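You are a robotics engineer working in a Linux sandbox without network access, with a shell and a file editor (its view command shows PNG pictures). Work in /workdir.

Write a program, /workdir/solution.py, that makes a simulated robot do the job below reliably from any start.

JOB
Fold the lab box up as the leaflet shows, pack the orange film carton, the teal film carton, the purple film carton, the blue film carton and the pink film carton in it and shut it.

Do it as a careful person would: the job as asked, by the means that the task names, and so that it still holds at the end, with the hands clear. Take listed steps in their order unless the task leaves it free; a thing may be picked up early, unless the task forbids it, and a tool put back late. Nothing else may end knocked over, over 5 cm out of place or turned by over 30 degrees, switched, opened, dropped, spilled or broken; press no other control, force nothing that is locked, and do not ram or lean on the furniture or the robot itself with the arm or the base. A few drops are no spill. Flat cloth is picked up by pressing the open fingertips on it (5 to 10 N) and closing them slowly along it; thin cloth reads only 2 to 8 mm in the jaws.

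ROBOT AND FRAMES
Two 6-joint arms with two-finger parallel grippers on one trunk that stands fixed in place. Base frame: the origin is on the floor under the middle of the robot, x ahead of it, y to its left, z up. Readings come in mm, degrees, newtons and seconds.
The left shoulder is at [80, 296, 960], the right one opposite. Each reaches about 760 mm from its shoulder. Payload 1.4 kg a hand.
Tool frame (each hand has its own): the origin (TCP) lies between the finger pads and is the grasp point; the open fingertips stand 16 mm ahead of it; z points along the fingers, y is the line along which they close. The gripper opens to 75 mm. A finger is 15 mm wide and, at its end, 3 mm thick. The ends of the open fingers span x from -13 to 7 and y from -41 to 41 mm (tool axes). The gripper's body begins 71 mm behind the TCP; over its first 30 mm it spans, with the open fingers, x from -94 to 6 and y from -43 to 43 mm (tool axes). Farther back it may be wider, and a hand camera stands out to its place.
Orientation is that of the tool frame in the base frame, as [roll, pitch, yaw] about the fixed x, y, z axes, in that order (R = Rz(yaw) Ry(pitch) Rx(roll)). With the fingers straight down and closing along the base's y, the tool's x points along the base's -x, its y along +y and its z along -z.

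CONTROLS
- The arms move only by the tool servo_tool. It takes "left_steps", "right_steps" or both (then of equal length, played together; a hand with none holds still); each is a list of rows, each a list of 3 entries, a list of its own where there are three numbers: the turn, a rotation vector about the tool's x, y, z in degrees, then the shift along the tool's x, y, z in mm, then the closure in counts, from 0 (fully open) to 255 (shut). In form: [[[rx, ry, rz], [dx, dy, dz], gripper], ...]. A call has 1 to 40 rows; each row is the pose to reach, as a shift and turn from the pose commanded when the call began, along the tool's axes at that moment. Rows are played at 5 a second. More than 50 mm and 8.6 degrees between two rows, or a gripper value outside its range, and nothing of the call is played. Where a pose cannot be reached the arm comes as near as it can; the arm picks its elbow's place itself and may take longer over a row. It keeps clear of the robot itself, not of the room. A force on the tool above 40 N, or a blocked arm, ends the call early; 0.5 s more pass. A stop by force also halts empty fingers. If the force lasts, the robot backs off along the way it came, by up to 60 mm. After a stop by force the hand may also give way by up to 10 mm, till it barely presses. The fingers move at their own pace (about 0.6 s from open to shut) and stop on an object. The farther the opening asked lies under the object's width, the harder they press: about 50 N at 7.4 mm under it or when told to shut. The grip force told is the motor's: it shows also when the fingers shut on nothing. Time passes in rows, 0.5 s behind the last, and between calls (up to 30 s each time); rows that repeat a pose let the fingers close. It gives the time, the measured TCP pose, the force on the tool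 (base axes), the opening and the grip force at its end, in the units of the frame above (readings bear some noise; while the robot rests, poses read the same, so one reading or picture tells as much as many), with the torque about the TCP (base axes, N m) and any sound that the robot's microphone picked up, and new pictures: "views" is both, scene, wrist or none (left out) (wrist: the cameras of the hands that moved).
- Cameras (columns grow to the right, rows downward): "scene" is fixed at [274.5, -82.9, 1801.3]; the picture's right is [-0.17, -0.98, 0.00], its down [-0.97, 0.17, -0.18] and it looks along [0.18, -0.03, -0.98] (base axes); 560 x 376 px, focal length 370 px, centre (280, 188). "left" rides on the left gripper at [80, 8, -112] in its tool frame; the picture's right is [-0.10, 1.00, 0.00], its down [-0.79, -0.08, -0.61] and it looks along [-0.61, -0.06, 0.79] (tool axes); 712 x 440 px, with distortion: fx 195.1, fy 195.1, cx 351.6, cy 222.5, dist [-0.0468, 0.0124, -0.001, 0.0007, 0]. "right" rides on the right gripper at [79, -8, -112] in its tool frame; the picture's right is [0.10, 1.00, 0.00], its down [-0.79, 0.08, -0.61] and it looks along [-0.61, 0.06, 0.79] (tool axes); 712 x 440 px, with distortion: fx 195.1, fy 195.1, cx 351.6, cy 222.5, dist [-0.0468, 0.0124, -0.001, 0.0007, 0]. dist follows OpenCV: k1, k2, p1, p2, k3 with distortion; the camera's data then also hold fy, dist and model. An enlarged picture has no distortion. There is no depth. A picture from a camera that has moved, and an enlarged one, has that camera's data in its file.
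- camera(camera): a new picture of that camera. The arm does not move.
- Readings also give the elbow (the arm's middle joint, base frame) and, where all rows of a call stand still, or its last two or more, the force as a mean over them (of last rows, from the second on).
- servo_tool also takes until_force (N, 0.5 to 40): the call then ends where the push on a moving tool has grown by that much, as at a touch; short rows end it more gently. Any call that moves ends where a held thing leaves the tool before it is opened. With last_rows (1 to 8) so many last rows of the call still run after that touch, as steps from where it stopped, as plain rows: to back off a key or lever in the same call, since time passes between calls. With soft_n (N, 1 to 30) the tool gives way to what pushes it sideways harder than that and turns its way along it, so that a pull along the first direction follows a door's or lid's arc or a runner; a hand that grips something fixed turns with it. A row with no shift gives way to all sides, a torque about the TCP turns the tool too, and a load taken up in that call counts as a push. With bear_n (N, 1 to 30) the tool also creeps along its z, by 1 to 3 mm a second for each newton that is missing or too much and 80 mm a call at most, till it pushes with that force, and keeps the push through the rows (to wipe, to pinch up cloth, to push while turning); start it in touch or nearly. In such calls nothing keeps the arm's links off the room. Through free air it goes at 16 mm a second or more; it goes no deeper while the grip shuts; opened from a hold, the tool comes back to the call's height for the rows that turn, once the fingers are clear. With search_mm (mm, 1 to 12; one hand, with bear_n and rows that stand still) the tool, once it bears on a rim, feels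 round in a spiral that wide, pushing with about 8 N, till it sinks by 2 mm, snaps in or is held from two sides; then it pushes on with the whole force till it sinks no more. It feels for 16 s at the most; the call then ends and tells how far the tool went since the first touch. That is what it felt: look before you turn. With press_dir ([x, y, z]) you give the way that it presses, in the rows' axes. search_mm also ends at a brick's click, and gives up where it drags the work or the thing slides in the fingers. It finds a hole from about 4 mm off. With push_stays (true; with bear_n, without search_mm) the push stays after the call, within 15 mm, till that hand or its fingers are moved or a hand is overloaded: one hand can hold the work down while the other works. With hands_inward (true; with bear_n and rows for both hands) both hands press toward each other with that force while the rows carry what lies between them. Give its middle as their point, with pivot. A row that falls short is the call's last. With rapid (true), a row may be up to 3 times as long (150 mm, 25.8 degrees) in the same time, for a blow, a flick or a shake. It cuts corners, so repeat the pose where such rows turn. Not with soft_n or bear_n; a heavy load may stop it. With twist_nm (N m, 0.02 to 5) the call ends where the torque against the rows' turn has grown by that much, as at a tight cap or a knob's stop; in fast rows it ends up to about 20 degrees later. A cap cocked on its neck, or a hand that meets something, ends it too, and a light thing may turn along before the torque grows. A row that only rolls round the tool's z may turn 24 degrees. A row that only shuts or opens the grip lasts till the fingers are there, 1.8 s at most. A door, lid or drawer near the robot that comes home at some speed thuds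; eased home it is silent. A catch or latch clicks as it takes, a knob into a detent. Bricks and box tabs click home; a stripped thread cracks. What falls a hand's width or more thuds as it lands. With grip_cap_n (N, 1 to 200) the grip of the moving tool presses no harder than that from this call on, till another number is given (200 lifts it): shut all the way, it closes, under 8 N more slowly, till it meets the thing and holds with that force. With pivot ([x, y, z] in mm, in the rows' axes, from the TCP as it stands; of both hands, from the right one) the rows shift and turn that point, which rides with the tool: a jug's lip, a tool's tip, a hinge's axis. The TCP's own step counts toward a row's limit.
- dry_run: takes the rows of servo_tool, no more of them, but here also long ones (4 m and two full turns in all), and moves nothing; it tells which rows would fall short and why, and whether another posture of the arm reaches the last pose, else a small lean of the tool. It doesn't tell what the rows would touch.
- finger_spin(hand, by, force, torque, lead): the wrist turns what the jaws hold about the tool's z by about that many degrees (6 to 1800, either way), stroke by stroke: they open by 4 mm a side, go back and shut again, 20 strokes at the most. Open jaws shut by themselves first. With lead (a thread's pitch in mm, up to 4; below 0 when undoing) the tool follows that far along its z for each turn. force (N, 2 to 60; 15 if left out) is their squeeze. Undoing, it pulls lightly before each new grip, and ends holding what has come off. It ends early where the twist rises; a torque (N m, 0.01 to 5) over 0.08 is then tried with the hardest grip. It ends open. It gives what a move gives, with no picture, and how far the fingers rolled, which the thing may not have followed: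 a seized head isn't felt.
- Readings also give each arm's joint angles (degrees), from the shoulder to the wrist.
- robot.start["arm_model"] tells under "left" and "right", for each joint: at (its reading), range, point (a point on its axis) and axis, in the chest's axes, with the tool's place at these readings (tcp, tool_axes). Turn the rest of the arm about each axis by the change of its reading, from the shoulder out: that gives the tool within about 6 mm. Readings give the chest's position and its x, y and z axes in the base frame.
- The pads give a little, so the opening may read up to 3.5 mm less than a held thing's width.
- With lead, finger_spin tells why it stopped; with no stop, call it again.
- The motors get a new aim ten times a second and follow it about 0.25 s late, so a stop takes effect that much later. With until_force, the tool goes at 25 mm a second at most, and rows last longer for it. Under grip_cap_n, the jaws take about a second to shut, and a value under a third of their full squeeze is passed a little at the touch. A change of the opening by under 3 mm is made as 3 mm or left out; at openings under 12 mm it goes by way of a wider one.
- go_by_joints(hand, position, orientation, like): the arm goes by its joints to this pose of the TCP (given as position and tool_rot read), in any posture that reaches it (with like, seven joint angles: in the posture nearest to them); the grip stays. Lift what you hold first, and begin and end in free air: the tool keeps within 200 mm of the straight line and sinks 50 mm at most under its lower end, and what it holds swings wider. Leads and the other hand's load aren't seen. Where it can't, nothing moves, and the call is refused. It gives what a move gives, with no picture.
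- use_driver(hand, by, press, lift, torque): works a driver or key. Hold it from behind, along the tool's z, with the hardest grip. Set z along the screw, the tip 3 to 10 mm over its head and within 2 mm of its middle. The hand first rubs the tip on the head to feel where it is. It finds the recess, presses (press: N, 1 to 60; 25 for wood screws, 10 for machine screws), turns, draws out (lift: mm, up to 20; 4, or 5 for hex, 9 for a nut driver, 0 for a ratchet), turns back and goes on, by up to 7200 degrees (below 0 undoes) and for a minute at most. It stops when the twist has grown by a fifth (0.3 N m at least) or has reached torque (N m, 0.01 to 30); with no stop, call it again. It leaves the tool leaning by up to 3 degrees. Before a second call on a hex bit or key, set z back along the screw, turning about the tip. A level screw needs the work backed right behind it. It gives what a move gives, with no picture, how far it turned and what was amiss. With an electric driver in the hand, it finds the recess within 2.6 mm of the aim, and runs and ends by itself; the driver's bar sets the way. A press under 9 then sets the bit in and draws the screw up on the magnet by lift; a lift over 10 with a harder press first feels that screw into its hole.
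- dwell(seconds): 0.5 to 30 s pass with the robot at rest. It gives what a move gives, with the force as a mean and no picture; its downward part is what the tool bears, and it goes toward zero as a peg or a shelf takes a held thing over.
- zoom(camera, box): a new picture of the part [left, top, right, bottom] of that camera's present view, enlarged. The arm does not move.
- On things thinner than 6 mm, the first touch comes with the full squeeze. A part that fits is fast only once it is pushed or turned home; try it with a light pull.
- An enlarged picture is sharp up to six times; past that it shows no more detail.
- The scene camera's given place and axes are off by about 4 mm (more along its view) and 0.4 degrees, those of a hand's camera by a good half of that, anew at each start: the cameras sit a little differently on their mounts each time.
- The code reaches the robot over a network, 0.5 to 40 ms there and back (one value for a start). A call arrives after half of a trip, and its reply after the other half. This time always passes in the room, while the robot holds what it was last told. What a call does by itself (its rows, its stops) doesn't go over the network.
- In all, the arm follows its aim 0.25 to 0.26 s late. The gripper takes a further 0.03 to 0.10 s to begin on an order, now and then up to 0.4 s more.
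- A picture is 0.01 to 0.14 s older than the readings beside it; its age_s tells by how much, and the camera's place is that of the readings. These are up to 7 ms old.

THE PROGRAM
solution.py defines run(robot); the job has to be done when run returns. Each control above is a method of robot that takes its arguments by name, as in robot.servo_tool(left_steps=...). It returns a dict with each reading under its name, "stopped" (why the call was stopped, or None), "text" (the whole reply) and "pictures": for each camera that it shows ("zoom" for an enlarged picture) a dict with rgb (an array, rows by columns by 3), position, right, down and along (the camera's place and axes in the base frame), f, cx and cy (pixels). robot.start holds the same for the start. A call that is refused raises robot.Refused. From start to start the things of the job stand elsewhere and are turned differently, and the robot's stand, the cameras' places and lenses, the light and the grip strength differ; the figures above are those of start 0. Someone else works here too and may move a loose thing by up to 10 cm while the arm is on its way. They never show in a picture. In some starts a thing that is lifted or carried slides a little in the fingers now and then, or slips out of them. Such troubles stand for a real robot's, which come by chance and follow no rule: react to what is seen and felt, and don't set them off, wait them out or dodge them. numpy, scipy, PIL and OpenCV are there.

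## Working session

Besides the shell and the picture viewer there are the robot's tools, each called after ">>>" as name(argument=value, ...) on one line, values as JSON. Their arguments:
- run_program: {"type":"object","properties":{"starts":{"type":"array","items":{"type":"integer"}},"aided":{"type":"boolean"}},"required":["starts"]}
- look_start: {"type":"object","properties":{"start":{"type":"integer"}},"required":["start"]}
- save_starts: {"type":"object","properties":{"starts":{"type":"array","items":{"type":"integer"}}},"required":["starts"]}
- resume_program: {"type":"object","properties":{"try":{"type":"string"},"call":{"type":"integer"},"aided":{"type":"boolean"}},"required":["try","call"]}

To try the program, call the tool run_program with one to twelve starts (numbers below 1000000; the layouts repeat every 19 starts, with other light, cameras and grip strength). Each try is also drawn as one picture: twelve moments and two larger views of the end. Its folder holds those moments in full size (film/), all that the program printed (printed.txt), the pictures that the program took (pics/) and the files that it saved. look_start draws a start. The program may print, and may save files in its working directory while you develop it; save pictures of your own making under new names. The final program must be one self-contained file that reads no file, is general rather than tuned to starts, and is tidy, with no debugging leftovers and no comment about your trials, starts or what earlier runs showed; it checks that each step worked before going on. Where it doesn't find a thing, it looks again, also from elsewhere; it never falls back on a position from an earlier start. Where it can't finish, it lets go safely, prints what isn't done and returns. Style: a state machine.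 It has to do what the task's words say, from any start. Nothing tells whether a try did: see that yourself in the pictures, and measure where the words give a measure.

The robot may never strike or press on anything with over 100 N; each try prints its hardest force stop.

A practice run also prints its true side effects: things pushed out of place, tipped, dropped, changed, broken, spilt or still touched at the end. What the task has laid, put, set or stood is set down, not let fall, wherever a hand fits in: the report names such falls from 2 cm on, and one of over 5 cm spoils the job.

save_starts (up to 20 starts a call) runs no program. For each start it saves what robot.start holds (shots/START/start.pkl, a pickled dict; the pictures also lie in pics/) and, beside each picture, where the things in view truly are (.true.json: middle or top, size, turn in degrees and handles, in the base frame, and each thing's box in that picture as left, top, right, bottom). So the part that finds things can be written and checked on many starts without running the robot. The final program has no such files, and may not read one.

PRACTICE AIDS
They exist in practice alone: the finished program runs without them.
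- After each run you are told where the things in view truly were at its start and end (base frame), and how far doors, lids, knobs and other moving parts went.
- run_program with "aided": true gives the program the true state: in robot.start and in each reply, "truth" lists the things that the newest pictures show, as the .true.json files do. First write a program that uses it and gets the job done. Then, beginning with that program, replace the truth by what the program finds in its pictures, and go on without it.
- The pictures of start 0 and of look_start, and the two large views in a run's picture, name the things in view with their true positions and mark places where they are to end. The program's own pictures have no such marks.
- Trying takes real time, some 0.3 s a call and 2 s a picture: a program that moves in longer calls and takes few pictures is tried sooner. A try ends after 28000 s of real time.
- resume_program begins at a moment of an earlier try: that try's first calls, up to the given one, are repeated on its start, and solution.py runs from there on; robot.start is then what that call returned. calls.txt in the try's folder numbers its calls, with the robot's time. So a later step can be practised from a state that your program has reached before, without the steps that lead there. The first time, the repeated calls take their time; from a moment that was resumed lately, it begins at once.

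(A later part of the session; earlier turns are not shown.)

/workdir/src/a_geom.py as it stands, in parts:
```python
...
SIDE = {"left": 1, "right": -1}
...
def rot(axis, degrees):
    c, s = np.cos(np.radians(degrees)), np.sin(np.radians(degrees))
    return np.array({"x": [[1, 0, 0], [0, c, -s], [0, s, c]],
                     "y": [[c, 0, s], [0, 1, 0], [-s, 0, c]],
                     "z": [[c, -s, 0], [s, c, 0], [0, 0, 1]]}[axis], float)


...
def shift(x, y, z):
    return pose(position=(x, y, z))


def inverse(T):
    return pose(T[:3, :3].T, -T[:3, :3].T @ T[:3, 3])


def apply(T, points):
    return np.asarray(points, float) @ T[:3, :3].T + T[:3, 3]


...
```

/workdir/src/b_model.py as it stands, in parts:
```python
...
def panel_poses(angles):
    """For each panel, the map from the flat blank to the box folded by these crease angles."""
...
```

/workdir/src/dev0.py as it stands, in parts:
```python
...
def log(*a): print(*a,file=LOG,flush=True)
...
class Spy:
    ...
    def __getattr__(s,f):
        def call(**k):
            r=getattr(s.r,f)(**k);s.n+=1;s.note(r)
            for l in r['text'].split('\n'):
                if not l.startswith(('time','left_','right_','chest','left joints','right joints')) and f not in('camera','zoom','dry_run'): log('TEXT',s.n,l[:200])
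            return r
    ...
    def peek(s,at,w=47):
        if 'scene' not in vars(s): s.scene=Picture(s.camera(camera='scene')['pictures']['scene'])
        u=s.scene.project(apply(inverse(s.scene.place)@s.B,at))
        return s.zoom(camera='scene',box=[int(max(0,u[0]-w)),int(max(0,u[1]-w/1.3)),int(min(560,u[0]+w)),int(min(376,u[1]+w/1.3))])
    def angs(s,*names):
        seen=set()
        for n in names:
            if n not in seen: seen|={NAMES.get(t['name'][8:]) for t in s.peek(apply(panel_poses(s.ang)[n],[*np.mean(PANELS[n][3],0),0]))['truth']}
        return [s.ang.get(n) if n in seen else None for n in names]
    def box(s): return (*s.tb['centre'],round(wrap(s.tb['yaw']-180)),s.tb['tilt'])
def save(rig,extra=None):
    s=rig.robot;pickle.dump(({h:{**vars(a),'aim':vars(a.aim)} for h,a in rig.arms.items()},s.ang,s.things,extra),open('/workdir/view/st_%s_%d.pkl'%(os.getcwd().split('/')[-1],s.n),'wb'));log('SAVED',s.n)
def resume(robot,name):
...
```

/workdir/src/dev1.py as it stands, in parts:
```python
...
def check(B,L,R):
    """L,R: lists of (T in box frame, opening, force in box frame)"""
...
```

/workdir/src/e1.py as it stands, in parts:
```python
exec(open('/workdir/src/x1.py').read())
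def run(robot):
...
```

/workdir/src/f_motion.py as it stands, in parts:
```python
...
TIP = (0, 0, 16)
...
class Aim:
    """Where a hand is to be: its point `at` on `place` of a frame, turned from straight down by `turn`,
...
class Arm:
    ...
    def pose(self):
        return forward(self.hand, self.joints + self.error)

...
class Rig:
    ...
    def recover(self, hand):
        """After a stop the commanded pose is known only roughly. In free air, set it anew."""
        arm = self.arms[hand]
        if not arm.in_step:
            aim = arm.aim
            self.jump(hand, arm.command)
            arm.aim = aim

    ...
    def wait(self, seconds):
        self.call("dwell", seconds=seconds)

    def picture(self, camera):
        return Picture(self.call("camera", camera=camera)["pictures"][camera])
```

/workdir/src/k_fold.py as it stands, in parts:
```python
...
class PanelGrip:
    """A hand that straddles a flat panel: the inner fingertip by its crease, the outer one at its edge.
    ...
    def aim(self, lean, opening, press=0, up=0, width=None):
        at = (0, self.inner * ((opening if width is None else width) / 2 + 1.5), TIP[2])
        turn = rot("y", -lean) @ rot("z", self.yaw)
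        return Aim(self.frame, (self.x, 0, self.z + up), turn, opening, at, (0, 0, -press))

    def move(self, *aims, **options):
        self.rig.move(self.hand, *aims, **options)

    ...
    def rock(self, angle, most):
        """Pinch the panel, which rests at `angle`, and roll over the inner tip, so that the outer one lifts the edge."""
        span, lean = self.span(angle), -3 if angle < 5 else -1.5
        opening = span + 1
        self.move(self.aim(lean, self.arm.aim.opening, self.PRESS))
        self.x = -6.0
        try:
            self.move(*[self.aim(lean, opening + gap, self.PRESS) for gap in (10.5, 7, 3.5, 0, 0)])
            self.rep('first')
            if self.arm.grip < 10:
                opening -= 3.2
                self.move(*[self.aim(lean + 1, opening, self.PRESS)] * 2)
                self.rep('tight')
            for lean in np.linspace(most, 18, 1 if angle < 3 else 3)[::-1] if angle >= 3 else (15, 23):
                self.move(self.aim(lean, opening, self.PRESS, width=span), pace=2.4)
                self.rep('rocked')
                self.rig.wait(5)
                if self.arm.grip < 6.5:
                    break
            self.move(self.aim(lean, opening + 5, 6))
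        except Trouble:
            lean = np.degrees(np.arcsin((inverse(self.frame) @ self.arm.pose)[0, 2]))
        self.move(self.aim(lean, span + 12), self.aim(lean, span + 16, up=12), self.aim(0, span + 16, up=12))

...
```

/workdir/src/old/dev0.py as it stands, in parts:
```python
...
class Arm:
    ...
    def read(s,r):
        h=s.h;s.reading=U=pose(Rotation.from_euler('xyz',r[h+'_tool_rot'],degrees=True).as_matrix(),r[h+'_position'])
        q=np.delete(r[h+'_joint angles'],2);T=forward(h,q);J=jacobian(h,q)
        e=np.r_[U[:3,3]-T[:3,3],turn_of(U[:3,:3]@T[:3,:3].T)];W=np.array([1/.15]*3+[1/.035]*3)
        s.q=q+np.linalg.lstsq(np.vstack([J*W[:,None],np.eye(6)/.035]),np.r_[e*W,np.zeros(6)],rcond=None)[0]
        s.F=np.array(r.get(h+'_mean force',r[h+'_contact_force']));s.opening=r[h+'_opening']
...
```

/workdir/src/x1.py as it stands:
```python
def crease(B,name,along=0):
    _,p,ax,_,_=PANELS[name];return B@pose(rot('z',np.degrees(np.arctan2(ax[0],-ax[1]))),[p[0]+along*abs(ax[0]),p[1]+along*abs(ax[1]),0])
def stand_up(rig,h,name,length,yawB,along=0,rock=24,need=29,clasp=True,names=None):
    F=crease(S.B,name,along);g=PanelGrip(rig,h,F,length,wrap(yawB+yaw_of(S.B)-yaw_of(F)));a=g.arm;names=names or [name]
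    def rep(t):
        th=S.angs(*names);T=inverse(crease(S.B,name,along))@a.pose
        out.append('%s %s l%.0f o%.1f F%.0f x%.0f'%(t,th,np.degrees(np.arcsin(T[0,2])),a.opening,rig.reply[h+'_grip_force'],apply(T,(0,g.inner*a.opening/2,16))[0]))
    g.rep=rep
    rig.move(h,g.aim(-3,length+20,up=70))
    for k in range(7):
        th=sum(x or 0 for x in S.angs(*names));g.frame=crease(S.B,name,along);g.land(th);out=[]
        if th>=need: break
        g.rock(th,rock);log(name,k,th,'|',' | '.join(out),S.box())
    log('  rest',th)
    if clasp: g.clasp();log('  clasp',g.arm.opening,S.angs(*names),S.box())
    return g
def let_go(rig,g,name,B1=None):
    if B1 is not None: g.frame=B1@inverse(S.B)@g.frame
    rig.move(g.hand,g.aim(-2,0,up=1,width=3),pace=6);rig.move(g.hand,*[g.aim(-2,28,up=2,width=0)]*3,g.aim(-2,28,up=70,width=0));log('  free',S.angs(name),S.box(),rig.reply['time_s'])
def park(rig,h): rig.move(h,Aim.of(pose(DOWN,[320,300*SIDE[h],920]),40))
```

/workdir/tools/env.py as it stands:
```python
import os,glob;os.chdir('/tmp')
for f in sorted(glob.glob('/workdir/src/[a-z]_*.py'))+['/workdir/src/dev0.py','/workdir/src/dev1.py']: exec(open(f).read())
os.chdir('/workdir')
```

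```bash
cd /workdir && ./lg
```

```text
== runs/037_start17
calib left [-0.5  1.  -1.   1.3  0.  -1.9] 0.8434397480798792
calib right [-0.2  2.  -3.   3.   1.7 -1.8] 1.1472643976109007
SAVED 20
far side 0 0 | first [1.4] l-2 o50.8 F10 x-6 | rocked [19.7] l15 o50.0 F6 x-10 (351.0, 66.0, 742.0, 7, 0)
far side 1 6.0 | first [8.7] l-1 o50.2 F14 x-6 | rocked [28.8] l16 o49.1 F10 x-9 | rocked [32.1] l19 o48.9 F9 x-10 | rocked [35.5] l22 o48.6 F7 x-11 (350.0, 66.0, 742.0, 7, 0)
far side 2 16.3 | first [18.5] l-1 o46.7 F11 x-5 | rocked [38.9] l17 o45.6 F6 x-8 (349.0, 65.0, 742.0, 7, 0)
far side 3 18.6 | first [20.4] l-1 o46.7 F12 x-5 | rocked [40.4] l17 o45.6 F6 x-9 (348.0, 65.0, 742.0, 7, 0)
far side 4 21.2 | first [23.1] l-1 o45.9 F11 x-6 | rocked [43.9] l17 o44.6 F4 x-9 (347.0, 64.0, 742.0, 7, 0)
far side 5 23.0 | first [25.1] l-1 o44.8 F10 x-4 | rocked [45.0] l16 o43.7 F3 x-8 (346.0, 64.0, 742.0, 7, 0)
far side 6 23.7 | first [25.8] l-1 o44.6 F10 x-5 | rocked [46.0] l17 o43.2 F4 x-9 (344.0, 63.0, 742.0, 7, 0)
  rest 23.7
  clasp 0.0 [12.0] (330.0, 59.0, 759.0, 10, 12)
  bent [11.5] (317.0, 54.0, 758.0, 14, 12)
  free [18.4] (377.0, 55.0, 742.0, -5, 0) 192.3
SAVED 112
near side 0 0 | first [0.9] l-2 o51.8 F16 x-0 | rocked [20.7] l16 o51.0 F11 x-2 | rocked [29.5] l24 o50.2 F8 x-3 (376.0, 55.0, 742.0, -4, 0)
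near side 1 12.0 | first [12.7] l0 o48.9 F14 x1 | rocked [33.9] l19 o47.8 F8 x-1 | rocked [36.9] l22 o47.8 F6 x-1 (376.0, 54.0, 742.0, -4, 0)
near side 2 17.3 | first [18.5] l0 o47.0 F12 x1 | rocked [39.5] l19 o45.9 F6 x-1 | rocked [42.9] l22 o45.6 F5 x0 (376.0, 54.0, 742.0, -4, 0)
near side 3 21.3 | first [22.9] l0 o45.9 F11 x2 | rocked [44.0] l19 o44.3 F4 x0 (377.0, 54.0, 742.0, -4, 0)
near side 4 23.4 | first [25.0] l0 o45.1 F11 x1 | rocked [46.4] l19 o43.7 F4 x-0 (377.0, 53.0, 742.0, -4, 0)
near side 5 24.5 | first [26.0] l0 o44.0 F12 x3 | rocked [47.1] l19 o42.7 F5 x1 (378.0, 53.0, 742.0, -4, 0)
near side 6 25.0 | first [26.4] l0 o44.0 F11 x2 | rocked [47.5] l19 o42.7 F4 x0 (378.0, 53.0, 742.0, -4, 0)
  rest 25.0
  clasp 15.1 [34.1] (378.0, 53.0, 741.0, -4, 0)
TEXT 202 stops so far: 1, the hardest at 120 N
TEXT 202 stopped in row 15 (left hand): the force on the tool passed its limit at 120 N (the readings are from after the stop); the commanded pose is now the measured one
CRASH Trouble('stopped in row 15 (left hand): the force on the tool passed its limit at 120 N (the readings are from after the stop); the commanded pose is now the measured one') [('run', 615), ('bend', 507), ('move', 459), ('move', 393), ('move_together', 412), ('play', 430)]
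== runs/037_start5
calib left [ 0.4 -0.3  0.6 -0.6  1.2  0.9] 0.778568973313422
calib right [-0.9  1.5 -1.8  2.4  0.1  0.9] 0.9164962684585016
SAVED 20
far side 0 0 | first [0.5] l-2 o50.7 F13 x-5 | rocked [19.1] l14 o50.0 F9 x-9 | rocked [27.6] l22 o49.6 F6 x-10 (330.0, 95.0, 742.0, -4, 0)
far side 1 10.7 | first [12.4] l-1 o48.5 F9 x-4 | tight [13.8] l0 o45.1 F8 x-1 | rocked [31.6] l17 o44.8 F6 x-6 (327.0, 94.0, 742.0, -4, 0)
far side 2 13.7 | first [15.6] l-1 o47.7 F12 x-4 | rocked [35.9] l17 o46.6 F7 x-8 | rocked [39.0] l20 o46.6 F6 x-10 (326.0, 94.0, 742.0, -4, 0)
far side 3 18.7 | first [20.3] l-1 o47.0 F12 x-5 | rocked [40.5] l17 o45.9 F6 x-9 | rocked [43.7] l20 o45.5 F4 x-9 (325.0, 94.0, 742.0, -4, 0)
far side 4 23.4 | first [26.8] l-1 o44.0 F9 x-4 | tight [28.8] l0 o41.4 F12 x-1 | rocked [47.0] l17 o40.7 F10 x-6 | rocked [50.1] l20 o40.7 F8 x-7 | rocked [53.1] l23 o40.3 F8 x-8 (323.0, 93.0, 742.0, -4, 0)
TEXT 107 stops so far: 1, the hardest at 40 N
TEXT 107 stopped in row 2 (left hand): the force on the tool passed its limit at 40 N (the readings are from after the stop); the commanded pose is now the measured one
TEXT 108 stops so far: 1, the hardest at 40 N
far side 5 28.6 | first [33.5] l-1 o41.8 F6 x-5 | tight [38.4] l0 o37.7 F6 x-3 | rocked [56.4] l17 o37.0 F1 x-7 (320.0, 93.0, 742.0, -4, 0)
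TEXT 110 stops so far: 1, the hardest at 40 N
TEXT 111 stops so far: 1, the hardest at 40 N
TEXT 112 stops so far: 1, the hardest at 40 N
  rest 30.7
TEXT 113 stops so far: 1, the hardest at 40 N
  clasp 2.2 [86.9] (323.0, 92.0, 741.0, -4, 0)
TEXT 115 stops so far: 1, the hardest at 40 N
TEXT 116 stops so far: 1, the hardest at 40 N
  bent [134.3] (318.0, 96.0, 741.0, -7, 0)
TEXT 118 stops so far: 1, the hardest at 40 N
TEXT 119 stops so far: 1, the hardest at 40 N
  free [79.6] (365.0, 51.0, 742.0, 3, 0) 200.3
SAVED 120
TEXT 121 stops so far: 1, the hardest at 40 N
TEXT 123 stops so far: 1, the hardest at 40 N
TEXT 124 stops so far: 1, the hardest at 40 N
TEXT 125 stops so far: 1, the hardest at 40 N
TEXT 126 stops so far: 1, the hardest at 40 N
TEXT 128 stops so far: 1, the hardest at 40 N
TEXT 130 stops so far: 1, the hardest at 40 N
TEXT 131 stops so far: 1, the hardest at 40 N
TEXT 133 stops so far: 1, the hardest at 40 N
TEXT 134 stops so far: 1, the hardest at 40 N
TEXT 135 stops so far: 1, the hardest at 40 N
near side 0 1.1 | first [2.0] l-2 o50.7 F14 x-0 | rocked [21.8] l16 o50.0 F10 x-2 | rocked [30.7] l24 o49.2 F7 x-3 (363.0, 51.0, 742.0, 3, 0)
TEXT 137 stops so far: 1, the hardest at 40 N
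TEXT 138 stops so far: 1, the hardest at 40 N
TEXT 139 stops so far: 1, the hardest at 40 N
TEXT 140 stops so far: 1, the hardest at 40 N
TEXT 142 stops so far: 1, the hardest at 40 N
TEXT 144 stops so far: 1, the hardest at 40 N
TEXT 145 stops so far: 1, the hardest at 40 N
TEXT 146 stops so far: 1, the hardest at 40 N
near side 1 12.8 | first [14.5] l-0 o48.1 F10 x1 | rocked [35.2] l19 o47.0 F5 x-0 (363.0, 50.0, 742.0, 3, 0)
TEXT 148 stops so far: 1, the hardest at 40 N
TEXT 149 stops so far: 1, the hardest at 40 N
TEXT 150 stops so far: 1, the hardest at 40 N
TEXT 151 stops so far: 1, the hardest at 40 N
TEXT 153 stops so far: 1, the hardest at 40 N
TEXT 155 stops so far: 1, the hardest at 40 N
TEXT 156 stops so far: 1, the hardest at 40 N
TEXT 157 stops so far: 1, the hardest at 40 N
near side 2 16.1 | first [17.8] l-0 o48.1 F13 x-0 | rocked [39.3] l19 o46.6 F6 x-2 (364.0, 50.0, 742.0, 3, 0)
TEXT 159 stops so far: 1, the hardest at 40 N
TEXT 160 stops so far: 1, the hardest at 40 N
TEXT 161 stops so far: 1, the hardest at 40 N
TEXT 162 stops so far: 1, the hardest at 40 N
TEXT 164 stops so far: 1, the hardest at 40 N
TEXT 166 stops so far: 1, the hardest at 40 N
TEXT 167 stops so far: 1, the hardest at 40 N
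TEXT 168 stops so far: 1, the hardest at 40 N
near side 3 18.9 | first [20.5] l-0 o46.6 F10 x1 | rocked [41.8] l19 o45.5 F4 x-1 (364.0, 50.0, 742.0, 3, 0)
TEXT 170 stops so far: 1, the hardest at 40 N
TEXT 171 stops so far: 1, the hardest at 40 N
TEXT 172 stops so far: 1, the hardest at 40 N
TEXT 173 stops so far: 1, the hardest at 40 N
TEXT 175 stops so far: 1, the hardest at 40 N
TEXT 177 stops so far: 1, the hardest at 40 N
TEXT 179 stops so far: 1, the hardest at 40 N
TEXT 180 stops so far: 1, the hardest at 40 N
TEXT 182 stops so far: 1, the hardest at 40 N
TEXT 183 stops so far: 1, the hardest at 40 N
TEXT 185 stops so far: 1, the hardest at 40 N
TEXT 186 stops so far: 1, the hardest at 40 N
TEXT 187 stops so far: 1, the hardest at 40 N
near side 4 22.0 | first [23.8] l-0 o45.1 F9 x1 | tight [25.6] l1 o42.5 F15 x3 | rocked [44.7] l19 o41.8 F12 x2 | rocked [48.1] l22 o41.4 F11 x1 | rocked [51.2] l25 o41.4 F10 x1 (365.0, 49.0, 742.0, 3, 0)
TEXT 189 stops so far: 1, the hardest at 40 N
TEXT 190 stops so far: 1, the hardest at 40 N
TEXT 191 stops so far: 1, the hardest at 40 N
TEXT 192 stops so far: 1, the hardest at 40 N
TEXT 194 stops so far: 1, the hardest at 40 N
TEXT 196 stops so far: 1, the hardest at 40 N
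TEXT 198 stops so far: 1, the hardest at 40 N
TEXT 199 stops so far: 1, the hardest at 40 N
TEXT 200 stops so far: 1, the hardest at 40 N
near side 5 27.5 | first [31.1] l-0 o42.2 F7 x2 | tight [34.9] l1 o39.2 F9 x3 | rocked [54.7] l19 o38.1 F4 x2 (368.0, 49.0, 742.0, 3, 0)
TEXT 202 stops so far: 1, the hardest at 40 N
TEXT 203 stops so far: 1, the hardest at 40 N
  rest 29.6
TEXT 204 stops so far: 1, the hardest at 40 N
  clasp 2.2 [87.4] (366.0, 48.0, 741.0, 3, 0)
TEXT 206 stops so far: 1, the hardest at 40 N
TEXT 207 stops so far: 1, the hardest at 40 N
  bent [121.2] (373.0, 51.0, 742.0, 3, 0)
TEXT 209 stops so far: 1, the hardest at 40 N
TEXT 210 stops so far: 1, the hardest at 40 N
  free [71.1] (328.0, 55.0, 742.0, 6, 0) 361.3
SAVED 212
== runs/037_start8
calib left [ 0.7 -0.6  1.  -1.2  1.8  2.9] 0.9096874952967463
calib right [-0.3 -0.1  1.  -0.9  0.  -1. ] 0.9061286837713338
SAVED 20
far side 0 0 | first [1.1] l-2 o50.4 F10 x-5 | tight [2.3] l-1 o47.1 F11 x-2 | rocked [18.8] l15 o46.7 F8 x-5 | rocked [26.2] l22 o46.5 F6 x-7 (332.0, 26.0, 742.0, -7, 0)
far side 1 10.0 | first [11.9] l-1 o48.3 F9 x-4 | tight [13.3] l0 o45.5 F13 x-1 | rocked [31.0] l17 o44.9 F10 x-6 | rocked [34.0] l20 o44.9 F9 x-7 | rocked [37.0] l23 o44.6 F9 x-7 (330.0, 25.0, 742.0, -8, 0)
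far side 2 17.3 | first [20.1] l-1 o46.5 F8 x-4 | tight [21.7] l0 o42.8 F20 x-1 | rocked [39.2] l17 o43.0 F7 x-6 | rocked [42.1] l20 o43.0 F7 x-6 | rocked [45.2] l23 o43.0 F7 x-7 (328.0, 25.0, 742.0, -8, 0)
far side 3 22.8 | first [25.6] l-1 o44.2 F10 x-4 | tight [28.2] l1 o40.5 F17 x-1 | rocked [45.8] l17 o40.2 F17 x-5 | rocked [48.7] l20 o40.2 F17 x-6 | rocked [51.5] l23 o40.2 F17 x-7 (327.0, 25.0, 742.0, -8, 0)
far side 4 27.5 | first [33.0] l-1 o42.1 F5 x-4 | tight [36.9] l0 o39.1 F6 x-4 | rocked [55.4] l17 o38.0 F0 x-7 (326.0, 25.0, 742.0, -8, 0)
  rest 30.0
  clasp 2.1 [87.0] (329.0, 25.0, 741.0, -8, 0)
  bent [134.5] (324.0, 24.0, 741.0, -11, 0)
  free [79.7] (362.0, 51.0, 742.0, 3, 0) 196.7
SAVED 118
near side 0 1.2 | first [2.2] l-2 o50.8 F16 x-1 | rocked [21.8] l16 o49.9 F11 x-1 | rocked [30.9] l24 o49.2 F7 x-3 (360.0, 51.0, 742.0, 3, 0)
near side 1 12.9 | first [15.0] l-0 o48.8 F12 x0 | rocked [36.0] l19 o47.6 F5 x-2 (360.0, 50.0, 742.0, 3, 0)
near side 2 16.5 | first [18.4] l-0 o46.7 F13 x1 | rocked [39.3] l19 o45.8 F6 x-0 (361.0, 50.0, 742.0, 3, 0)
near side 3 18.9 | first [21.2] l-0 o46.2 F12 x1 | rocked [42.0] l19 o45.1 F5 x-0 (362.0, 50.0, 742.0, 3, 0)
near side 4 22.2 | first [24.7] l-0 o44.9 F10 x1 | rocked [45.7] l19 o43.5 F3 x-0 (363.0, 50.0, 742.0, 3, 0)
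near side 5 24.0 | first [26.5] l-0 o44.4 F11 x1 | rocked [48.1] l19 o42.8 F2 x-1 (364.0, 49.0, 742.0, 3, 0)
near side 6 25.4 | first [28.3] l0 o43.0 F9 x2 | tight [30.6] l1 o40.5 F21 x3 | rocked [49.2] l19 o40.2 F10 x2 | rocked [52.5] l22 o40.0 F9 x1 | rocked [55.2] l25 o39.8 F9 x1 (365.0, 49.0, 742.0, 3, 0)
  rest 25.4
  clasp 2.5 [87.1] (364.0, 49.0, 741.0, 3, 0)
  bent [135.9] (319.0, 49.0, 741.0, 8, 0)
  free [80.5] (369.0, 45.0, 742.0, -2, 0) 370.7
SAVED 216
```

```bash
cd /workdir && python3 - <<'EOF'
p='/workdir/src/k_fold.py';s=open(p).read()
a=s.index("            self.rep('first')");b=s.index('            self.move(self.aim(lean, opening + 5, 6))')
s=s[:a]+'''            if self.arm.grip < (9 if angle < 7 else 20):
                opening -= 3.2
                self.move(*[self.aim(lean + 1, opening, self.PRESS)] * 2)
            self.rep('')
            for lean, seconds in ((15, 3), (24, 7)) if angle < 7 else ((22, 3), (most, 8)):
                self.move(self.aim(lean, opening, self.PRESS, width=span), pace=2.4)
                self.rep('')
                self.rig.wait(seconds)
'''+s[b:]
open(p,'w').write(s)
p='/workdir/src/dev0.py';s=open(p).read()
s=s.replace("('time','left_'","('stops so','time','left_'");open(p,'w').write(s)
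p='/workdir/src/x1.py';s=open(p).read()
s=s.replace("rock=24,need=29","rock=35,need=35").replace("out.append('%s %s l%.0f o%.1f F%.0f x%.0f'%(t,th,np.degrees(np.arcsin(T[0,2])),a.opening,rig.reply[h+'_grip_force'],apply(T,(0,g.inner*a.opening/2,16))[0]))","out.append('%s F%.0f'%(th,a.grip))")
s=s.replace("S.angs(*names),S.box())\n    return g","S.angs(*names),S.box());assert 1<a.opening<4\n    return g")
open(p,'w').write(s)
EOF
./mk e1
```

```text
(no output)
```

>>> run_program(starts=[5,17], aided=true)

```text
start 5: the program ran to its end; ended at 271 s after 146 calls; force stops 0; side effects: none; picture: runs/038_start5/film.png
truly, at the start (base frame, mm): lab box middle [328.0, 95.0, 741.0], turned 176.0 degrees; orange film carton middle [562.0, 38.0, 754.0], turned 94.0 degrees; lab box inside top [328.0, 93.0, 743.0], turned 176.0 degrees; teal film carton middle [519.0, -58.0, 754.0], turned 64.0 degrees; purple film carton middle [525.0, 155.0, 754.0], turned 114.0 degrees; blue film carton middle [514.0, -151.0, 758.0], turned -91.0 degrees; pink film carton middle [354.0, -290.0, 758.0], turned -5.0 degrees; lab box front wall middle [336.0, 196.0, 741.0], turned to -0.0 degrees (shut 90.0, open 0.0); lab box wall top middle [338.0, 223.0, 741.0], turned to -0.0 degrees (shut 90.0, open 0.0); lab box inner wall middle [340.0, 250.0, 741.0], turned to 0.0 degrees (shut 90.0, open 0.0); lab box left front ear middle [441.0, 190.0, 741.0], turned to -0.0 degrees (shut 90.0, open 0.0); lab box left side middle [434.0, 87.0, 741.0], turned to -0.0 degrees (shut 90.0, open 0.0); lab box right front ear middle [230.0, 205.0, 741.0], turned to -0.0 degrees (shut 90.0, open 0.0); lab box right side middle [223.0, 103.0, 741.0], turned to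 -0.0 degrees (shut 90.0, open 0.0); lab box lid flap middle [307.0, -191.0, 741.0], turned to 0.0 degrees (shut 90.0, open 0.0); lab box lid middle [314.0, -101.0, 741.0], turned to 0.0 degrees (shut 90.0, open 0.0)
truly, at the end (base frame, mm): lab box middle [332.0, 56.0, 742.0], turned -176.0 degrees; orange film carton middle [562.0, 38.0, 754.0], turned 94.0 degrees; lab box inside top [332.0, 55.0, 743.0], turned -176.0 degrees; teal film carton middle [519.0, -58.0, 754.0], turned 64.0 degrees; purple film carton middle [525.0, 155.0, 754.0], turned 114.0 degrees; blue film carton middle [523.0, -149.0, 758.0], turned -84.0 degrees; pink film carton middle [354.0, -290.0, 758.0], turned -5.0 degrees; lab box right side middle [243.0, 50.0, 764.0], turned to 71.3 degrees (shut 90.0, open 0.0); lab box right front ear middle [235.0, 152.0, 764.0], turned to 0.4 degrees (shut 90.0, open 0.0); lab box right back ear middle [250.0, -50.0, 764.0], turned to -0.0 degrees (shut 90.0, open 0.0); lab box front wall middle [324.0, 157.0, 742.0], turned to 0.3 degrees (shut 90.0, open 0.0); lab box back wall middle [339.0, -44.0, 742.0], turned to -0.0 degrees (shut 90.0, open 0.0); lab box wall top middle [322.0, 184.0, 742.0], turned to -0.0 degrees (shut 90.0, open 0.0); lab box left side middle [418.0, 63.0, 765.0], turned to 78.9 degrees (shut 90.0, open 0.0); lab box lid flap middle [353.0, -230.0, 742.0], turned to 0.0 degrees (shut 90.0, open 0.0); lab box inner wall middle [320.0, 211.0, 742.0], turned to -0.0 degrees (shut 90.0, open 0.0)
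truly, parts that move: lab box front wall turns from 90 (shut) to 0 (open) degrees: -0 at the start, -0 to 1.5 on the way, 0.3 at the end; lab box wall top turns from 90 (shut) to 0 (open) degrees: -0 at the start, -0 to -0 on the way, -0 at the end; lab box inner wall turns from 90 (shut) to 0 (open) degrees: 0 at the start, 0 to 0 on the way, -0 at the end; lab box left front ear turns from 90 (shut) to 0 (open) degrees: -0 at the start, -0.4 to -0 on the way, -0.4 at the end; lab box left side turns from 90 (shut) to 0 (open) degrees: -0 at the start, -0 to 134.2 on the way, 78.9 at the end; lab box right front ear turns from 90 (shut) to 0 (open) degrees: -0 at the start, -0 to 1.3 on the way, 0.4 at the end; lab box right side turns from 90 (shut) to 0 (open) degrees: -0 at the start, -0 to 121.8 on the way, 71.3 at the end; lab box lid flap turns from 90 (shut) to 0 (open) degrees: 0 at the start, 0 to 0 on the way, 0 at the end

start 17: the program ran to its end; ended at 275 s after 152 calls; force stops 1, the hardest at 40 N; side effects: none; picture: runs/038_start17/film.png
truly, at the start (base frame, mm): lab box middle [349.0, 66.0, 741.0], turned -173.0 degrees; orange film carton middle [577.0, 151.0, 754.0], turned -70.0 degrees; lab box inside top [349.0, 64.0, 743.0], turned -173.0 degrees; teal film carton middle [582.0, 30.0, 754.0], turned -98.0 degrees; purple film carton middle [520.0, 50.0, 754.0], turned -84.0 degrees; blue film carton middle [550.0, -120.0, 758.0], turned -85.0 degrees; pink film carton middle [518.0, -232.0, 758.0], turned 179.0 degrees; lab box front wall middle [337.0, 166.0, 741.0], turned to -0.0 degrees (shut 90.0, open 0.0); lab box wall top middle [333.0, 193.0, 741.0], turned to -0.0 degrees (shut 90.0, open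 0.0); lab box right front ear middle [232.0, 155.0, 741.0], turned to -0.0 degrees (shut 90.0, open 0.0); lab box right side middle [244.0, 53.0, 741.0], turned to -0.0 degrees (shut 90.0, open 0.0); lab box inner wall middle [330.0, 220.0, 741.0], turned to 0.0 degrees (shut 90.0, open 0.0); lab box left front ear middle [441.0, 181.0, 741.0], turned to -0.0 degrees (shut 90.0, open 0.0); lab box left side middle [454.0, 79.0, 741.0], turned to -0.0 degrees (shut 90.0, open 0.0); lab box back wall middle [362.0, -34.0, 741.0], turned to -0.0 degrees (shut 90.0, open 0.0); lab box right back ear middle [257.0, -46.0, 741.0], turned to 0.0 degrees (shut 90.0, open 0.0)
truly, at the end (base frame, mm): lab box middle [328.0, 61.0, 742.0], turned -177.0 degrees; orange film carton middle [577.0, 151.0, 754.0], turned -70.0 degrees; lab box inside top [328.0, 59.0, 743.0], turned -177.0 degrees; teal film carton middle [582.0, 30.0, 754.0], turned -98.0 degrees; purple film carton middle [516.0, 62.0, 754.0], turned -81.0 degrees; blue film carton middle [550.0, -120.0, 758.0], turned -85.0 degrees; pink film carton middle [518.0, -232.0, 758.0], turned 179.0 degrees; lab box right side middle [238.0, 57.0, 764.0], turned to 71.0 degrees (shut 90.0, open 0.0); lab box right front ear middle [233.0, 159.0, 764.0], turned to 0.2 degrees (shut 90.0, open 0.0); lab box right back ear middle [244.0, -44.0, 764.0], turned to -0.0 degrees (shut 90.0, open 0.0); lab box front wall middle [323.0, 162.0, 742.0], turned to 0.4 degrees (shut 90.0, open 0.0); lab box back wall middle [333.0, -40.0, 742.0], turned to -0.0 degrees (shut 90.0, open 0.0); lab box wall top middle [321.0, 189.0, 742.0], turned to 0.0 degrees (shut 90.0, open 0.0); lab box left side middle [416.0, 66.0, 765.0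], turned to 72.3 degrees (shut 90.0, open 0.0); lab box lid flap middle [342.0, -226.0, 742.0], turned to 0.0 degrees (shut 90.0, open 0.0); lab box inner wall middle [320.0, 216.0, 742.0], turned to -0.0 degrees (shut 90.0, open 0.0)
truly, parts that move: lab box front wall turns from 90 (shut) to 0 (open) degrees: -0 at the start, -0 to 1.3 on the way, 0.4 at the end; lab box wall top turns from 90 (shut) to 0 (open) degrees: -0 at the start, -0 to 0.1 on the way, 0 at the end; lab box right front ear turns from 90 (shut) to 0 (open) degrees: -0 at the start, -0 to 1.2 on the way, 0.2 at the end; lab box right side turns from 90 (shut) to 0 (open) degrees: -0 at the start, -0 to 121.1 on the way, 71 at the end; lab box inner wall turns from 90 (shut) to 0 (open) degrees: 0 at the start, 0 to 0 on the way, -0 at the end; lab box left front ear turns from 90 (shut) to 0 (open) degrees: -0 at the start, -0 to -0 on the way, -0 at the end; lab box left side turns from 90 (shut) to 0 (open) degrees: -0 at the start, -0 to 124.8 on the way, 72.3 at the end; lab box back wall turns from 90 (shut) to 0 (open) degrees: -0 at the start, -1.1 to 1.6 on the way, -0 at the end
```

```bash
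cd /workdir && ./lg
```

```text
== runs/038_start17
calib left [-0.5  1.  -1.   1.3 -0.1 -1.9] 0.831030156670966
calib right [-0.3  2.2 -3.1  3.   1.5 -2. ] 1.0516506982250213
SAVED 20
far side 0 0 | [0.9] F13 | [19.6] F10 | [28.9] F6 (352.0, 66.0, 742.0, 7, 0)
far side 1 12.0 | [15.1] F11 | [36.7] F8 | [49.5] F6 (348.0, 65.0, 742.0, 7, 0)
TEXT 61 stopped in row 11 (left hand): the held thing left the tool; the commanded pose is now the measured one
far side 2 25.7 | [30.9] F6 | [52.0] F5 (345.0, 64.0, 742.0, 7, 0)
far side 3 32.1 | [46.7] F3 | [68.4] F0 | [80.3] F0 (345.0, 64.0, 742.0, 7, 0)
  rest 45.2
  clasp 2.7 [86.2] (347.0, 64.0, 741.0, 7, 0)
  bent [124.8] (332.0, 65.0, 741.0, 2, 0)
  free [73.0] (369.0, 49.0, 742.0, 5, 0) 160.6
SAVED 89
near side 0 1.2 | [1.9] F15 | [22.0] F10 | [31.4] F7 (368.0, 49.0, 742.0, 5, 0)
TEXT 110 stopped in row 1 (left hand): the force on the tool passed its limit at 40 N (the readings are from after the stop); the commanded pose is now the measured one
near side 1 13.6 |  (370.0, 48.0, 742.0, 5, 0)
TEXT 123 stopped in row 11 (left hand): the held thing left the tool; the commanded pose is now the measured one
near side 2 15.4 | [19.1] F8 | [40.9] F8 (371.0, 48.0, 742.0, 5, 0)
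near side 3 24.6 | [29.0] F8 | [51.7] F7 | [64.7] F7 (373.0, 47.0, 742.0, 6, 0)
  rest 36.0
  clasp 2.4 [87.8] (369.0, 45.0, 741.0, 6, 0)
  bent [121.1] (373.0, 50.0, 743.0, 5, 1)
  free [71.0] (328.0, 61.0, 742.0, 3, 0) 275.1
SAVED 152
== runs/038_start5
calib left [ 0.3 -0.4  0.6 -0.6  1.3  1. ] 0.8030136899524752
calib right [-0.9  1.6 -1.9  2.4  0.2  0.8] 0.8217368220476801
SAVED 20
far side 0 0 | [1.5] F10 | [19.5] F6 | [28.8] F4 (331.0, 95.0, 742.0, -5, 0)
far side 1 11.9 | [15.4] F9 | [37.4] F6 | [50.1] F4 (329.0, 95.0, 741.0, -5, 0)
TEXT 61 stopped in row 6 (left hand): the held thing left the tool; the commanded pose is now the measured one
far side 2 26.1 | [32.8] F9 | [55.5] F4 (327.0, 94.0, 742.0, -5, 0)
far side 3 30.7 | [47.1] F3 | [68.7] F0 | [80.8] F0 (328.0, 94.0, 742.0, -5, 0)
  rest 40.1
  clasp 2.2 [87.1] (332.0, 94.0, 741.0, -5, 0)
  bent [134.2] (326.0, 98.0, 741.0, -8, 0)
  free [79.5] (365.0, 50.0, 742.0, 2, 0) 157.3
SAVED 89
near side 0 1.1 | [1.8] F15 | [21.8] F11 | [32.0] F7 (363.0, 50.0, 742.0, 3, 0)
near side 1 14.0 | [17.4] F10 | [39.8] F6 | [52.8] F4 (364.0, 50.0, 742.0, 3, 0)
near side 2 27.9 | [40.6] F4 | [63.9] F0 | [76.5] F0 (364.0, 50.0, 742.0, 3, 0)
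  rest 43.5
  clasp 2.2 [87.5] (362.0, 49.0, 741.0, 3, 0)
  bent [121.8] (368.0, 51.0, 742.0, 4, 0)
  free [71.3] (332.0, 56.0, 742.0, 4, 0) 270.6
SAVED 146
```

```bash
cd /workdir && sed -i 's/STIFF))/STIFFNESS))/' src/dev1.py && cat > /tmp/c1.py <<'EOF'
exec(open('/workdir/tools/env.py').read())
def T(p,turn,at=TIP): return Aim(np.eye(4),p,turn,0,at).pose
def earpath(sx,sy,turn):
    return [(T((sx*(84-40*np.sin(t)+6*np.cos(t)),sy*(73+40*np.cos(t)+6*np.sin(t)),30),turn),0,(-4*sx*np.cos(t),-4*sy*np.sin(t),0)) for t in np.radians([-20,45,90,140])]
for B in (shift(335,55,740),shift(350,30,740),shift(350,0,740)):
  print(B[:3,3])
  for sx in (1,-1):
    for ly,ll in ((70,15),(70,25),(45,25),(0,25),(-90,40)):
      print('front',sx,ly,ll,[check(B,earpath(sx,1,rot('x',-ll)@rot('z',ly)),[(T((0,-64,3),rot('x',rl)@rot('z',ry)),70,(0,0,-20))]) for ry,rl in ((90,25),(90,35))])
    for ly,ll in ((70,15),(70,25),(45,25)):
      print('back',sx,ly,ll,[check(B,[(T((0,64,3),rot('x',-rl)@rot('z',-ry)),70,(0,0,-20))],earpath(sx,-1,rot('x',ll)@rot('z',-ly))) for ry,rl in ((90,25),(90,35))])
EOF
python3 /tmp/c1.py
```

```text
[335.  55. 740.]
front 1 70 15 [['l', 28, 161, 86, 'r', 59, 80, 76, 'gap', 14], ['l', 28, 161, 86, 'r', 50, 76, 51, 'gap', 48]]
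front 1 70 25 [['l', 32, 161, 68, 'r', 59, 80, 76, 'gap', 42], ['l', 32, 161, 68, 'r', 50, 76, 51, 'gap', 77]]
front 1 45 25 [['l', 46, 145, 72, 'r', 59, 80, 76, 'gap', 54], ['l', 46, 145, 72, 'r', 50, 76, 51, 'gap', 71]]
front 1 0 25 [['l', 43, 117, 85, 'r', 59, 80, 76, 'gap', 46], ['l', 43, 117, 85, 'r', 50, 76, 51, 'gap', 64]]
front 1 -90 40 [['l', 38, 169, 65, 'r', 59, 80, 76, 'gap', 23], ['l', 38, 169, 65, 'r', 50, 76, 51, 'gap', 42]]
back 1 70 15 [['l', 43, 77, 76, 'r', 13, 161, 86, 'gap', 29], ['l', 39, 75, 51, 'r', 13, 161, 86, 'gap', 51]]
back 1 70 25 [['l', 43, 77, 76, 'r', 15, 161, 68, 'gap', 56], ['l', 39, 75, 51, 'r', 15, 161, 68, 'gap', 77]]
back 1 45 25 [['l', 43, 77, 76, 'r', 40, 145, 72, 'gap', 53], ['l', 39, 75, 51, 'r', 40, 145, 72, 'gap', 70]]
front -1 70 15 [['l', 21, 14, 86, 'r', 59, 80, 76, 'gap', 44], ['l', 21, 14, 86, 'r', 50, 76, 51, 'gap', 61]]
front -1 70 25 [['l', 19, 14, 68, 'r', 59, 80, 76, 'gap', 58], ['l', 19, 14, 68, 'r', 50, 76, 51, 'gap', 78]]
front -1 45 25 [['l', 23, 27, 72, 'r', 59, 80, 76, 'gap', 52], ['l', 23, 27, 72, 'r', 50, 76, 51, 'gap', 71]]
front -1 0 25 [['l', 27, 6, 85, 'r', 59, 80, 76, 'gap', 44], ['l', 27, 6, 85, 'r', 50, 76, 51, 'gap', 62]]
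front -1 -90 40 [['l', 15, 23, 65, 'r', 59, 80, 76, 'gap', 29], ['l', 15, 23, 65, 'r', 50, 76, 51, 'gap', 45]]
back -1 70 15 [['l', 43, 77, 76, 'r', 4, 14, 86, 'gap', 41], ['l', 39, 75, 51, 'r', 4, 14, 86, 'gap', 61]]
back -1 70 25 [['l', 43, 77, 76, 'r', 6, 14, 68, 'gap', 56], ['l', 39, 75, 51, 'r', 6, 14, 68, 'gap', 76]]
back -1 45 25 [['l', 43, 77, 76, 'r', 29, 27, 72, 'gap', 50], ['l', 39, 75, 51, 'r', 29, 27, 72, 'gap', 69]]
[350.  30. 740.]
front 1 70 15 [['l', 26, 176, 86, 'r', 58, 93, 76, 'gap', 18], ['l', 26, 176, 86, 'r', 50, 89, 51, 'gap', 51]]
front 1 70 25 [['l', 28, 176, 68, 'r', 58, 93, 76, 'gap', 46], ['l', 28, 176, 68, 'r', 50, 89, 51, 'gap', 78]]
front 1 45 25 [['l', 44, 159, 72, 'r', 58, 93, 76, 'gap', 54], ['l', 44, 159, 72, 'r', 50, 89, 51, 'gap', 71]]
front 1 0 25 [['l', 41, 132, 85, 'r', 58, 93, 76, 'gap', 46], ['l', 41, 132, 85, 'r', 50, 89, 51, 'gap', 63]]
front 1 -90 40 [['l', 43, 185, 65, 'r', 58, 93, 76, 'gap', 23], ['l', 43, 185, 65, 'r', 50, 89, 51, 'gap', 42]]
back 1 70 15 [['l', 50, 91, 76, 'r', 17, 176, 86, 'gap', 26], ['l', 44, 89, 51, 'r', 17, 176, 86, 'gap', 51]]
back 1 70 25 [['l', 50, 91, 76, 'r', 20, 176, 68, 'gap', 54], ['l', 44, 89, 51, 'r', 20, 176, 68, 'gap', 77]]
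back 1 45 25 [['l', 50, 91, 76, 'r', 44, 159, 72, 'gap', 53], ['l', 44, 89, 51, 'r', 44, 159, 72, 'gap', 70]]
front -1 70 15 [['l', 19, 29, 86, 'r', 58, 93, 76, 'gap', 43], ['l', 19, 29, 86, 'r', 50, 89, 51, 'gap', 61]]
front -1 70 25 [['l', 22, 29, 68, 'r', 58, 93, 76, 'gap', 58], ['l', 22, 29, 68, 'r', 50, 89, 51, 'gap', 77]]
front -1 45 25 [['l', 27, 42, 72, 'r', 58, 93, 76, 'gap', 51], ['l', 27, 42, 72, 'r', 50, 89, 51, 'gap', 71]]
front -1 0 25 [['l', 31, 10, 85, 'r', 58, 93, 76, 'gap', 44], ['l', 31, 10, 85, 'r', 50, 89, 51, 'gap', 61]]
front -1 -90 40 [['l', 19, 38, 65, 'r', 58, 93, 76, 'gap', 29], ['l', 19, 38, 65, 'r', 50, 89, 51, 'gap', 44]]
back -1 70 15 [['l', 50, 91, 76, 'r', 9, 29, 86, 'gap', 42], ['l', 44, 89, 51, 'r', 9, 29, 86, 'gap', 61]]
back -1 70 25 [['l', 50, 91, 76, 'r', 11, 29, 68, 'gap', 57], ['l', 44, 89, 51, 'r', 11, 29, 68, 'gap', 76]]
back -1 45 25 [['l', 50, 91, 76, 'r', 30, 42, 72, 'gap', 50], ['l', 44, 89, 51, 'r', 30, 42, 72, 'gap', 70]]
[350.   0. 740.]
front 1 70 15 [['l', 21, 176, 86, 'r', 53, 92, 76, 'gap', 22], ['l', 21, 176, 86, 'r', 47, 89, 51, 'gap', 51]]
front 1 70 25 [['l', 24, 176, 68, 'r', 53, 92, 76, 'gap', 50], ['l', 24, 176, 68, 'r', 47, 89, 51, 'gap', 78]]
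front 1 45 25 [['l', 46, 159, 72, 'r', 53, 92, 76, 'gap', 53], ['l', 46, 159, 72, 'r', 47, 89, 51, 'gap', 70]]
front 1 0 25 [['l', 42, 132, 85, 'r', 53, 92, 76, 'gap', 46], ['l', 42, 132, 85, 'r', 47, 89, 51, 'gap', 63]]
front 1 -90 40 [['l', 47, 185, 65, 'r', 53, 92, 76, 'gap', 23], ['l', 47, 185, 65, 'r', 47, 89, 51, 'gap', 41]]
back 1 70 15 [['l', 53, 92, 76, 'r', 21, 176, 86, 'gap', 22], ['l', 47, 89, 51, 'r', 21, 176, 86, 'gap', 51]]
back 1 70 25 [['l', 53, 92, 76, 'r', 24, 176, 68, 'gap', 50], ['l', 47, 89, 51, 'r', 24, 176, 68, 'gap', 78]]
back 1 45 25 [['l', 53, 92, 76, 'r', 46, 159, 72, 'gap', 53], ['l', 47, 89, 51, 'r', 46, 159, 72, 'gap', 70]]
front -1 70 15 [['l', 14, 29, 86, 'r', 53, 92, 76, 'gap', 43], ['l', 14, 29, 86, 'r', 47, 89, 51, 'gap', 61]]
front -1 70 25 [['l', 17, 29, 68, 'r', 53, 92, 76, 'gap', 57], ['l', 17, 29, 68, 'r', 47, 89, 51, 'gap', 77]]
front -1 45 25 [['l', 28, 42, 72, 'r', 53, 92, 76, 'gap', 51], ['l', 28, 42, 72, 'r', 47, 89, 51, 'gap', 70]]
front -1 0 25 [['l', 33, 10, 85, 'r', 53, 92, 76, 'gap', 43], ['l', 33, 10, 85, 'r', 47, 89, 51, 'gap', 61]]
front -1 -90 40 [['l', 20, 38, 65, 'r', 53, 92, 76, 'gap', 28], ['l', 20, 38, 65, 'r', 47, 89, 51, 'gap', 44]]
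back -1 70 15 [['l', 53, 92, 76, 'r', 14, 29, 86, 'gap', 43], ['l', 47, 89, 51, 'r', 14, 29, 86, 'gap', 61]]
back -1 70 25 [['l', 53, 92, 76, 'r', 17, 29, 68, 'gap', 57], ['l', 47, 89, 51, 'r', 17, 29, 68, 'gap', 77]]
back -1 45 25 [['l', 53, 92, 76, 'r', 28, 42, 72, 'gap', 51], ['l', 47, 89, 51, 'r', 28, 42, 72, 'gap', 70]]
```

```bash
cd /workdir && cat >> src/x1.py <<'EOF'
def press_on(rig,h,XY,turn,force=20,opening=70,z=3):
    B=S.B;A=lambda up,F=0:Aim(B,(*XY,z+up),turn,opening,force=(0,0,-F))
    rig.move(h,A(80));rig.recover(h);rig.move(h,A(10));rig.move(h,A(-2,4),A(0,force),A(0,force),pace=6);return A
def ear(rig,h,name,top,wait=9,first=True):
    sx=1 if 'far' in name else -1;sy=SIDE[h];side=name.split()[0]+' side';S.angs(side);B=S.B
    turn=rot('x',-15*sy)@rot('z',65*sy)
    def A(t,F=0,up=0,r=38):
        P=panel_poses({**S.ang,name:t})[name];p=apply(P,(sx*110,sy*(73.2+r),0))
        return Aim(B,p+(0,0,up),turn,0,(7,0,16),P[:3,2]*F)
    rig.move(h,A(-35,up=50),A(-35));rig.move(h,*[A(t,max(0,t)/40) for t in np.linspace(-35,top,14)],pace=12);rig.wait(wait)
    log(name,top,S.angs(name,side),S.box(),rig.arms[h].force)
    rig.move(h,*[A(t) for t in np.linspace(top,40,8)],A(40,up=50),pace=15);log('  rest',S.angs(name,side),S.box())
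def snap(rig,at=(0,0,20),w=62,name=None):
    im=S.peek(at,w)['pictures']['zoom']['rgb'];snap.n=getattr(snap,'n',0)+1;cv2.imwrite('s%02d.png'%snap.n,im[...,::-1])
def wsnap(rig,h):
    im=rig.picture(h).rgb;snap.n=getattr(snap,'n',0)+1;cv2.imwrite('s%02d.png'%snap.n,im[...,::-1].astype(np.uint8))
EOF
cat > src/e3.py <<'EOF'
exec(open('/workdir/src/x1.py').read())
def run(robot):
    rig=resume(robot,'038_start5_146');h='left'
    F=crease(S.B,'near side');g=PanelGrip(rig,h,F,47.7,90);g.x=-3
    rig.move(h,g.aim(-8,40,up=60,width=0),g.aim(-8,40,up=4,width=0),*[g.aim(-5,0,up=2,width=3)]*4)
    g.frame=pose(rot('z',6),[325,20,740])@inverse(S.B)@g.frame;rig.move(h,g.aim(-2,0,up=3,width=3),pace=6)
    rig.move(h,g.aim(48,0,up=4,width=3),pace=6);rig.wait(10);log('bent',S.angs('near side'),S.box())
    let_go(rig,g,'near side',shift(350,15,740));save(rig)
    for h,o,s,e in (('left','right',1,'front'),('right','left',-1,'back')):
        park(rig,h);A=press_on(rig,o,(0,-62*s),rot('x',30*s)@rot('z',90*s))
        for n in ('far','near'): ear(rig,h,'%s %s ear'%(n,e),135)
        park(rig,h);rig.move(o,A(0),A(80));park(rig,o);snap(rig);save(rig)
EOF
./mk e3
```

```text
(no output)
```

>>> resume_program(try="038_start5", call=146, aided=true)

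```text
start 5: the program ran to its end; ended at 358 s after 37 calls; force stops 1, the hardest at 48 N; side effects: lab box front is still touched; lab box right front ear is still touched; picture: runs/039_start5/film.png
truly, at the start (base frame, mm): lab box middle [328.0, 95.0, 741.0], turned 176.0 degrees; orange film carton middle [562.0, 38.0, 754.0], turned 94.0 degrees; lab box inside top [328.0, 93.0, 743.0], turned 176.0 degrees; teal film carton middle [519.0, -58.0, 754.0], turned 64.0 degrees; purple film carton middle [525.0, 155.0, 754.0], turned 114.0 degrees; blue film carton middle [514.0, -151.0, 758.0], turned -91.0 degrees; pink film carton middle [354.0, -290.0, 758.0], turned -5.0 degrees; lab box front wall middle [336.0, 196.0, 741.0], turned to -0.0 degrees (shut 90.0, open 0.0); lab box wall top middle [338.0, 223.0, 741.0], turned to -0.0 degrees (shut 90.0, open 0.0); lab box inner wall middle [340.0, 250.0, 741.0], turned to 0.0 degrees (shut 90.0, open 0.0); lab box left front ear middle [441.0, 190.0, 741.0], turned to -0.0 degrees (shut 90.0, open 0.0); lab box left side middle [434.0, 87.0, 741.0], turned to -0.0 degrees (shut 90.0, open 0.0); lab box right front ear middle [230.0, 205.0, 741.0], turned to -0.0 degrees (shut 90.0, open 0.0); lab box right side middle [223.0, 103.0, 741.0], turned to -0.0 degrees (shut 90.0, open 0.0); lab box lid flap middle [307.0, -191.0, 741.0], turned to 0.0 degrees (shut 90.0, open 0.0); lab box lid middle [314.0, -101.0, 741.0], turned to 0.0 degrees (shut 90.0, open 0.0)
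truly, at the end (base frame, mm): lab box middle [355.0, 18.0, 742.0], turned 178.0 degrees; orange film carton middle [562.0, 38.0, 754.0], turned 94.0 degrees; lab box inside top [355.0, 16.0, 743.0], turned 178.0 degrees; teal film carton middle [519.0, -58.0, 754.0], turned 64.0 degrees; purple film carton middle [525.0, 155.0, 754.0], turned 114.0 degrees; blue film carton middle [523.0, -149.0, 758.0], turned -84.0 degrees; pink film carton middle [358.0, -311.0, 758.0], turned 3.0 degrees; lab box front wall middle [359.0, 119.0, 741.0], turned to 0.2 degrees (shut 90.0, open 0.0); lab box wall top middle [360.0, 146.0, 742.0], turned to 0.6 degrees (shut 90.0, open 0.0); lab box right front ear middle [286.0, 118.0, 769.0], turned to 35.2 degrees (shut 90.0, open 0.0); lab box inner wall middle [361.0, 173.0, 742.0], turned to 0.0 degrees (shut 90.0, open 0.0); lab box left front ear middle [416.0, 97.0, 770.0], turned to 73.2 degrees (shut 90.0, open 0.0); lab box right side middle [266.0, 21.0, 765.0], turned to 71.9 degrees (shut 90.0, open 0.0); lab box left side middle [440.0, 15.0, 766.0], turned to 80.5 degrees (shut 90.0, open 0.0); lab box lid flap middle [344.0, -269.0, 742.0], turned to 0.0 degrees (shut 90.0, open 0.0); lab box back wall middle [351.0, -83.0, 742.0], turned to -0.4 degrees (shut 90.0, open 0.0)
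truly, parts that move: lab box front wall turns from 90 (shut) to 0 (open) degrees: -0 at the start, -0 to 1.5 on the way, 0.2 at the end; lab box wall top turns from 90 (shut) to 0 (open) degrees: -0 at the start, -0 to 0.6 on the way, 0.6 at the end; lab box inner wall turns from 90 (shut) to 0 (open) degrees: 0 at the start, 0 to 0 on the way, 0 at the end; lab box left front ear turns from 90 (shut) to 0 (open) degrees: -0 at the start, -0.4 to 144.7 on the way, 73.2 at the end; lab box left side turns from 90 (shut) to 0 (open) degrees: -0 at the start, -0 to 134.2 on the way, 80.5 at the end; lab box right front ear turns from 90 (shut) to 0 (open) degrees: -0 at the start, -0.7 to 142.3 on the way, 35.2 at the end; lab box right side turns from 90 (shut) to 0 (open) degrees: -0 at the start, -0 to 130.4 on the way, 71.9 at the end; lab box lid flap turns from 90 (shut) to 0 (open) degrees: 0 at the start, 0 to 0 on the way, 0 at the end
```

```bash
cd /workdir && ./lg
```

```text
== runs/039_start5
bent [130.4] (331.0, 17.0, 746.0, 7, 3)
  free [77.5] (345.0, 20.0, 742.0, -1, 0) 296.1
SAVED 157
far front ear 135 [144.6, 66.0] (346.0, 20.0, 741.0, -1, 0) [-5.1  2.9  1.8]
  rest [85.9, 66.5] (346.0, 20.0, 741.0, -1, 0)
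near front ear 135 [142.1, 66.9] (346.0, 20.0, 741.0, -1, 0) [ 2.7  0.  -1.5]
  rest [84.2, 66.9] (346.0, 20.0, 741.0, -1, 0)
SAVED 179
TEXT 183 stopped in row 6 (left hand): the force on the tool passed its limit at 48 N (the readings are from after the stop); the commanded pose is now the measured one
CRASH Trouble('stopped in row 6 (left hand): the force on the tool passed its limit at 48 N (the readings are from after the stop); the commanded pose is now the measured one') [('run', 616), ('press_on', 23), ('move', 393), ('move_together', 412), ('play', 430)]
```

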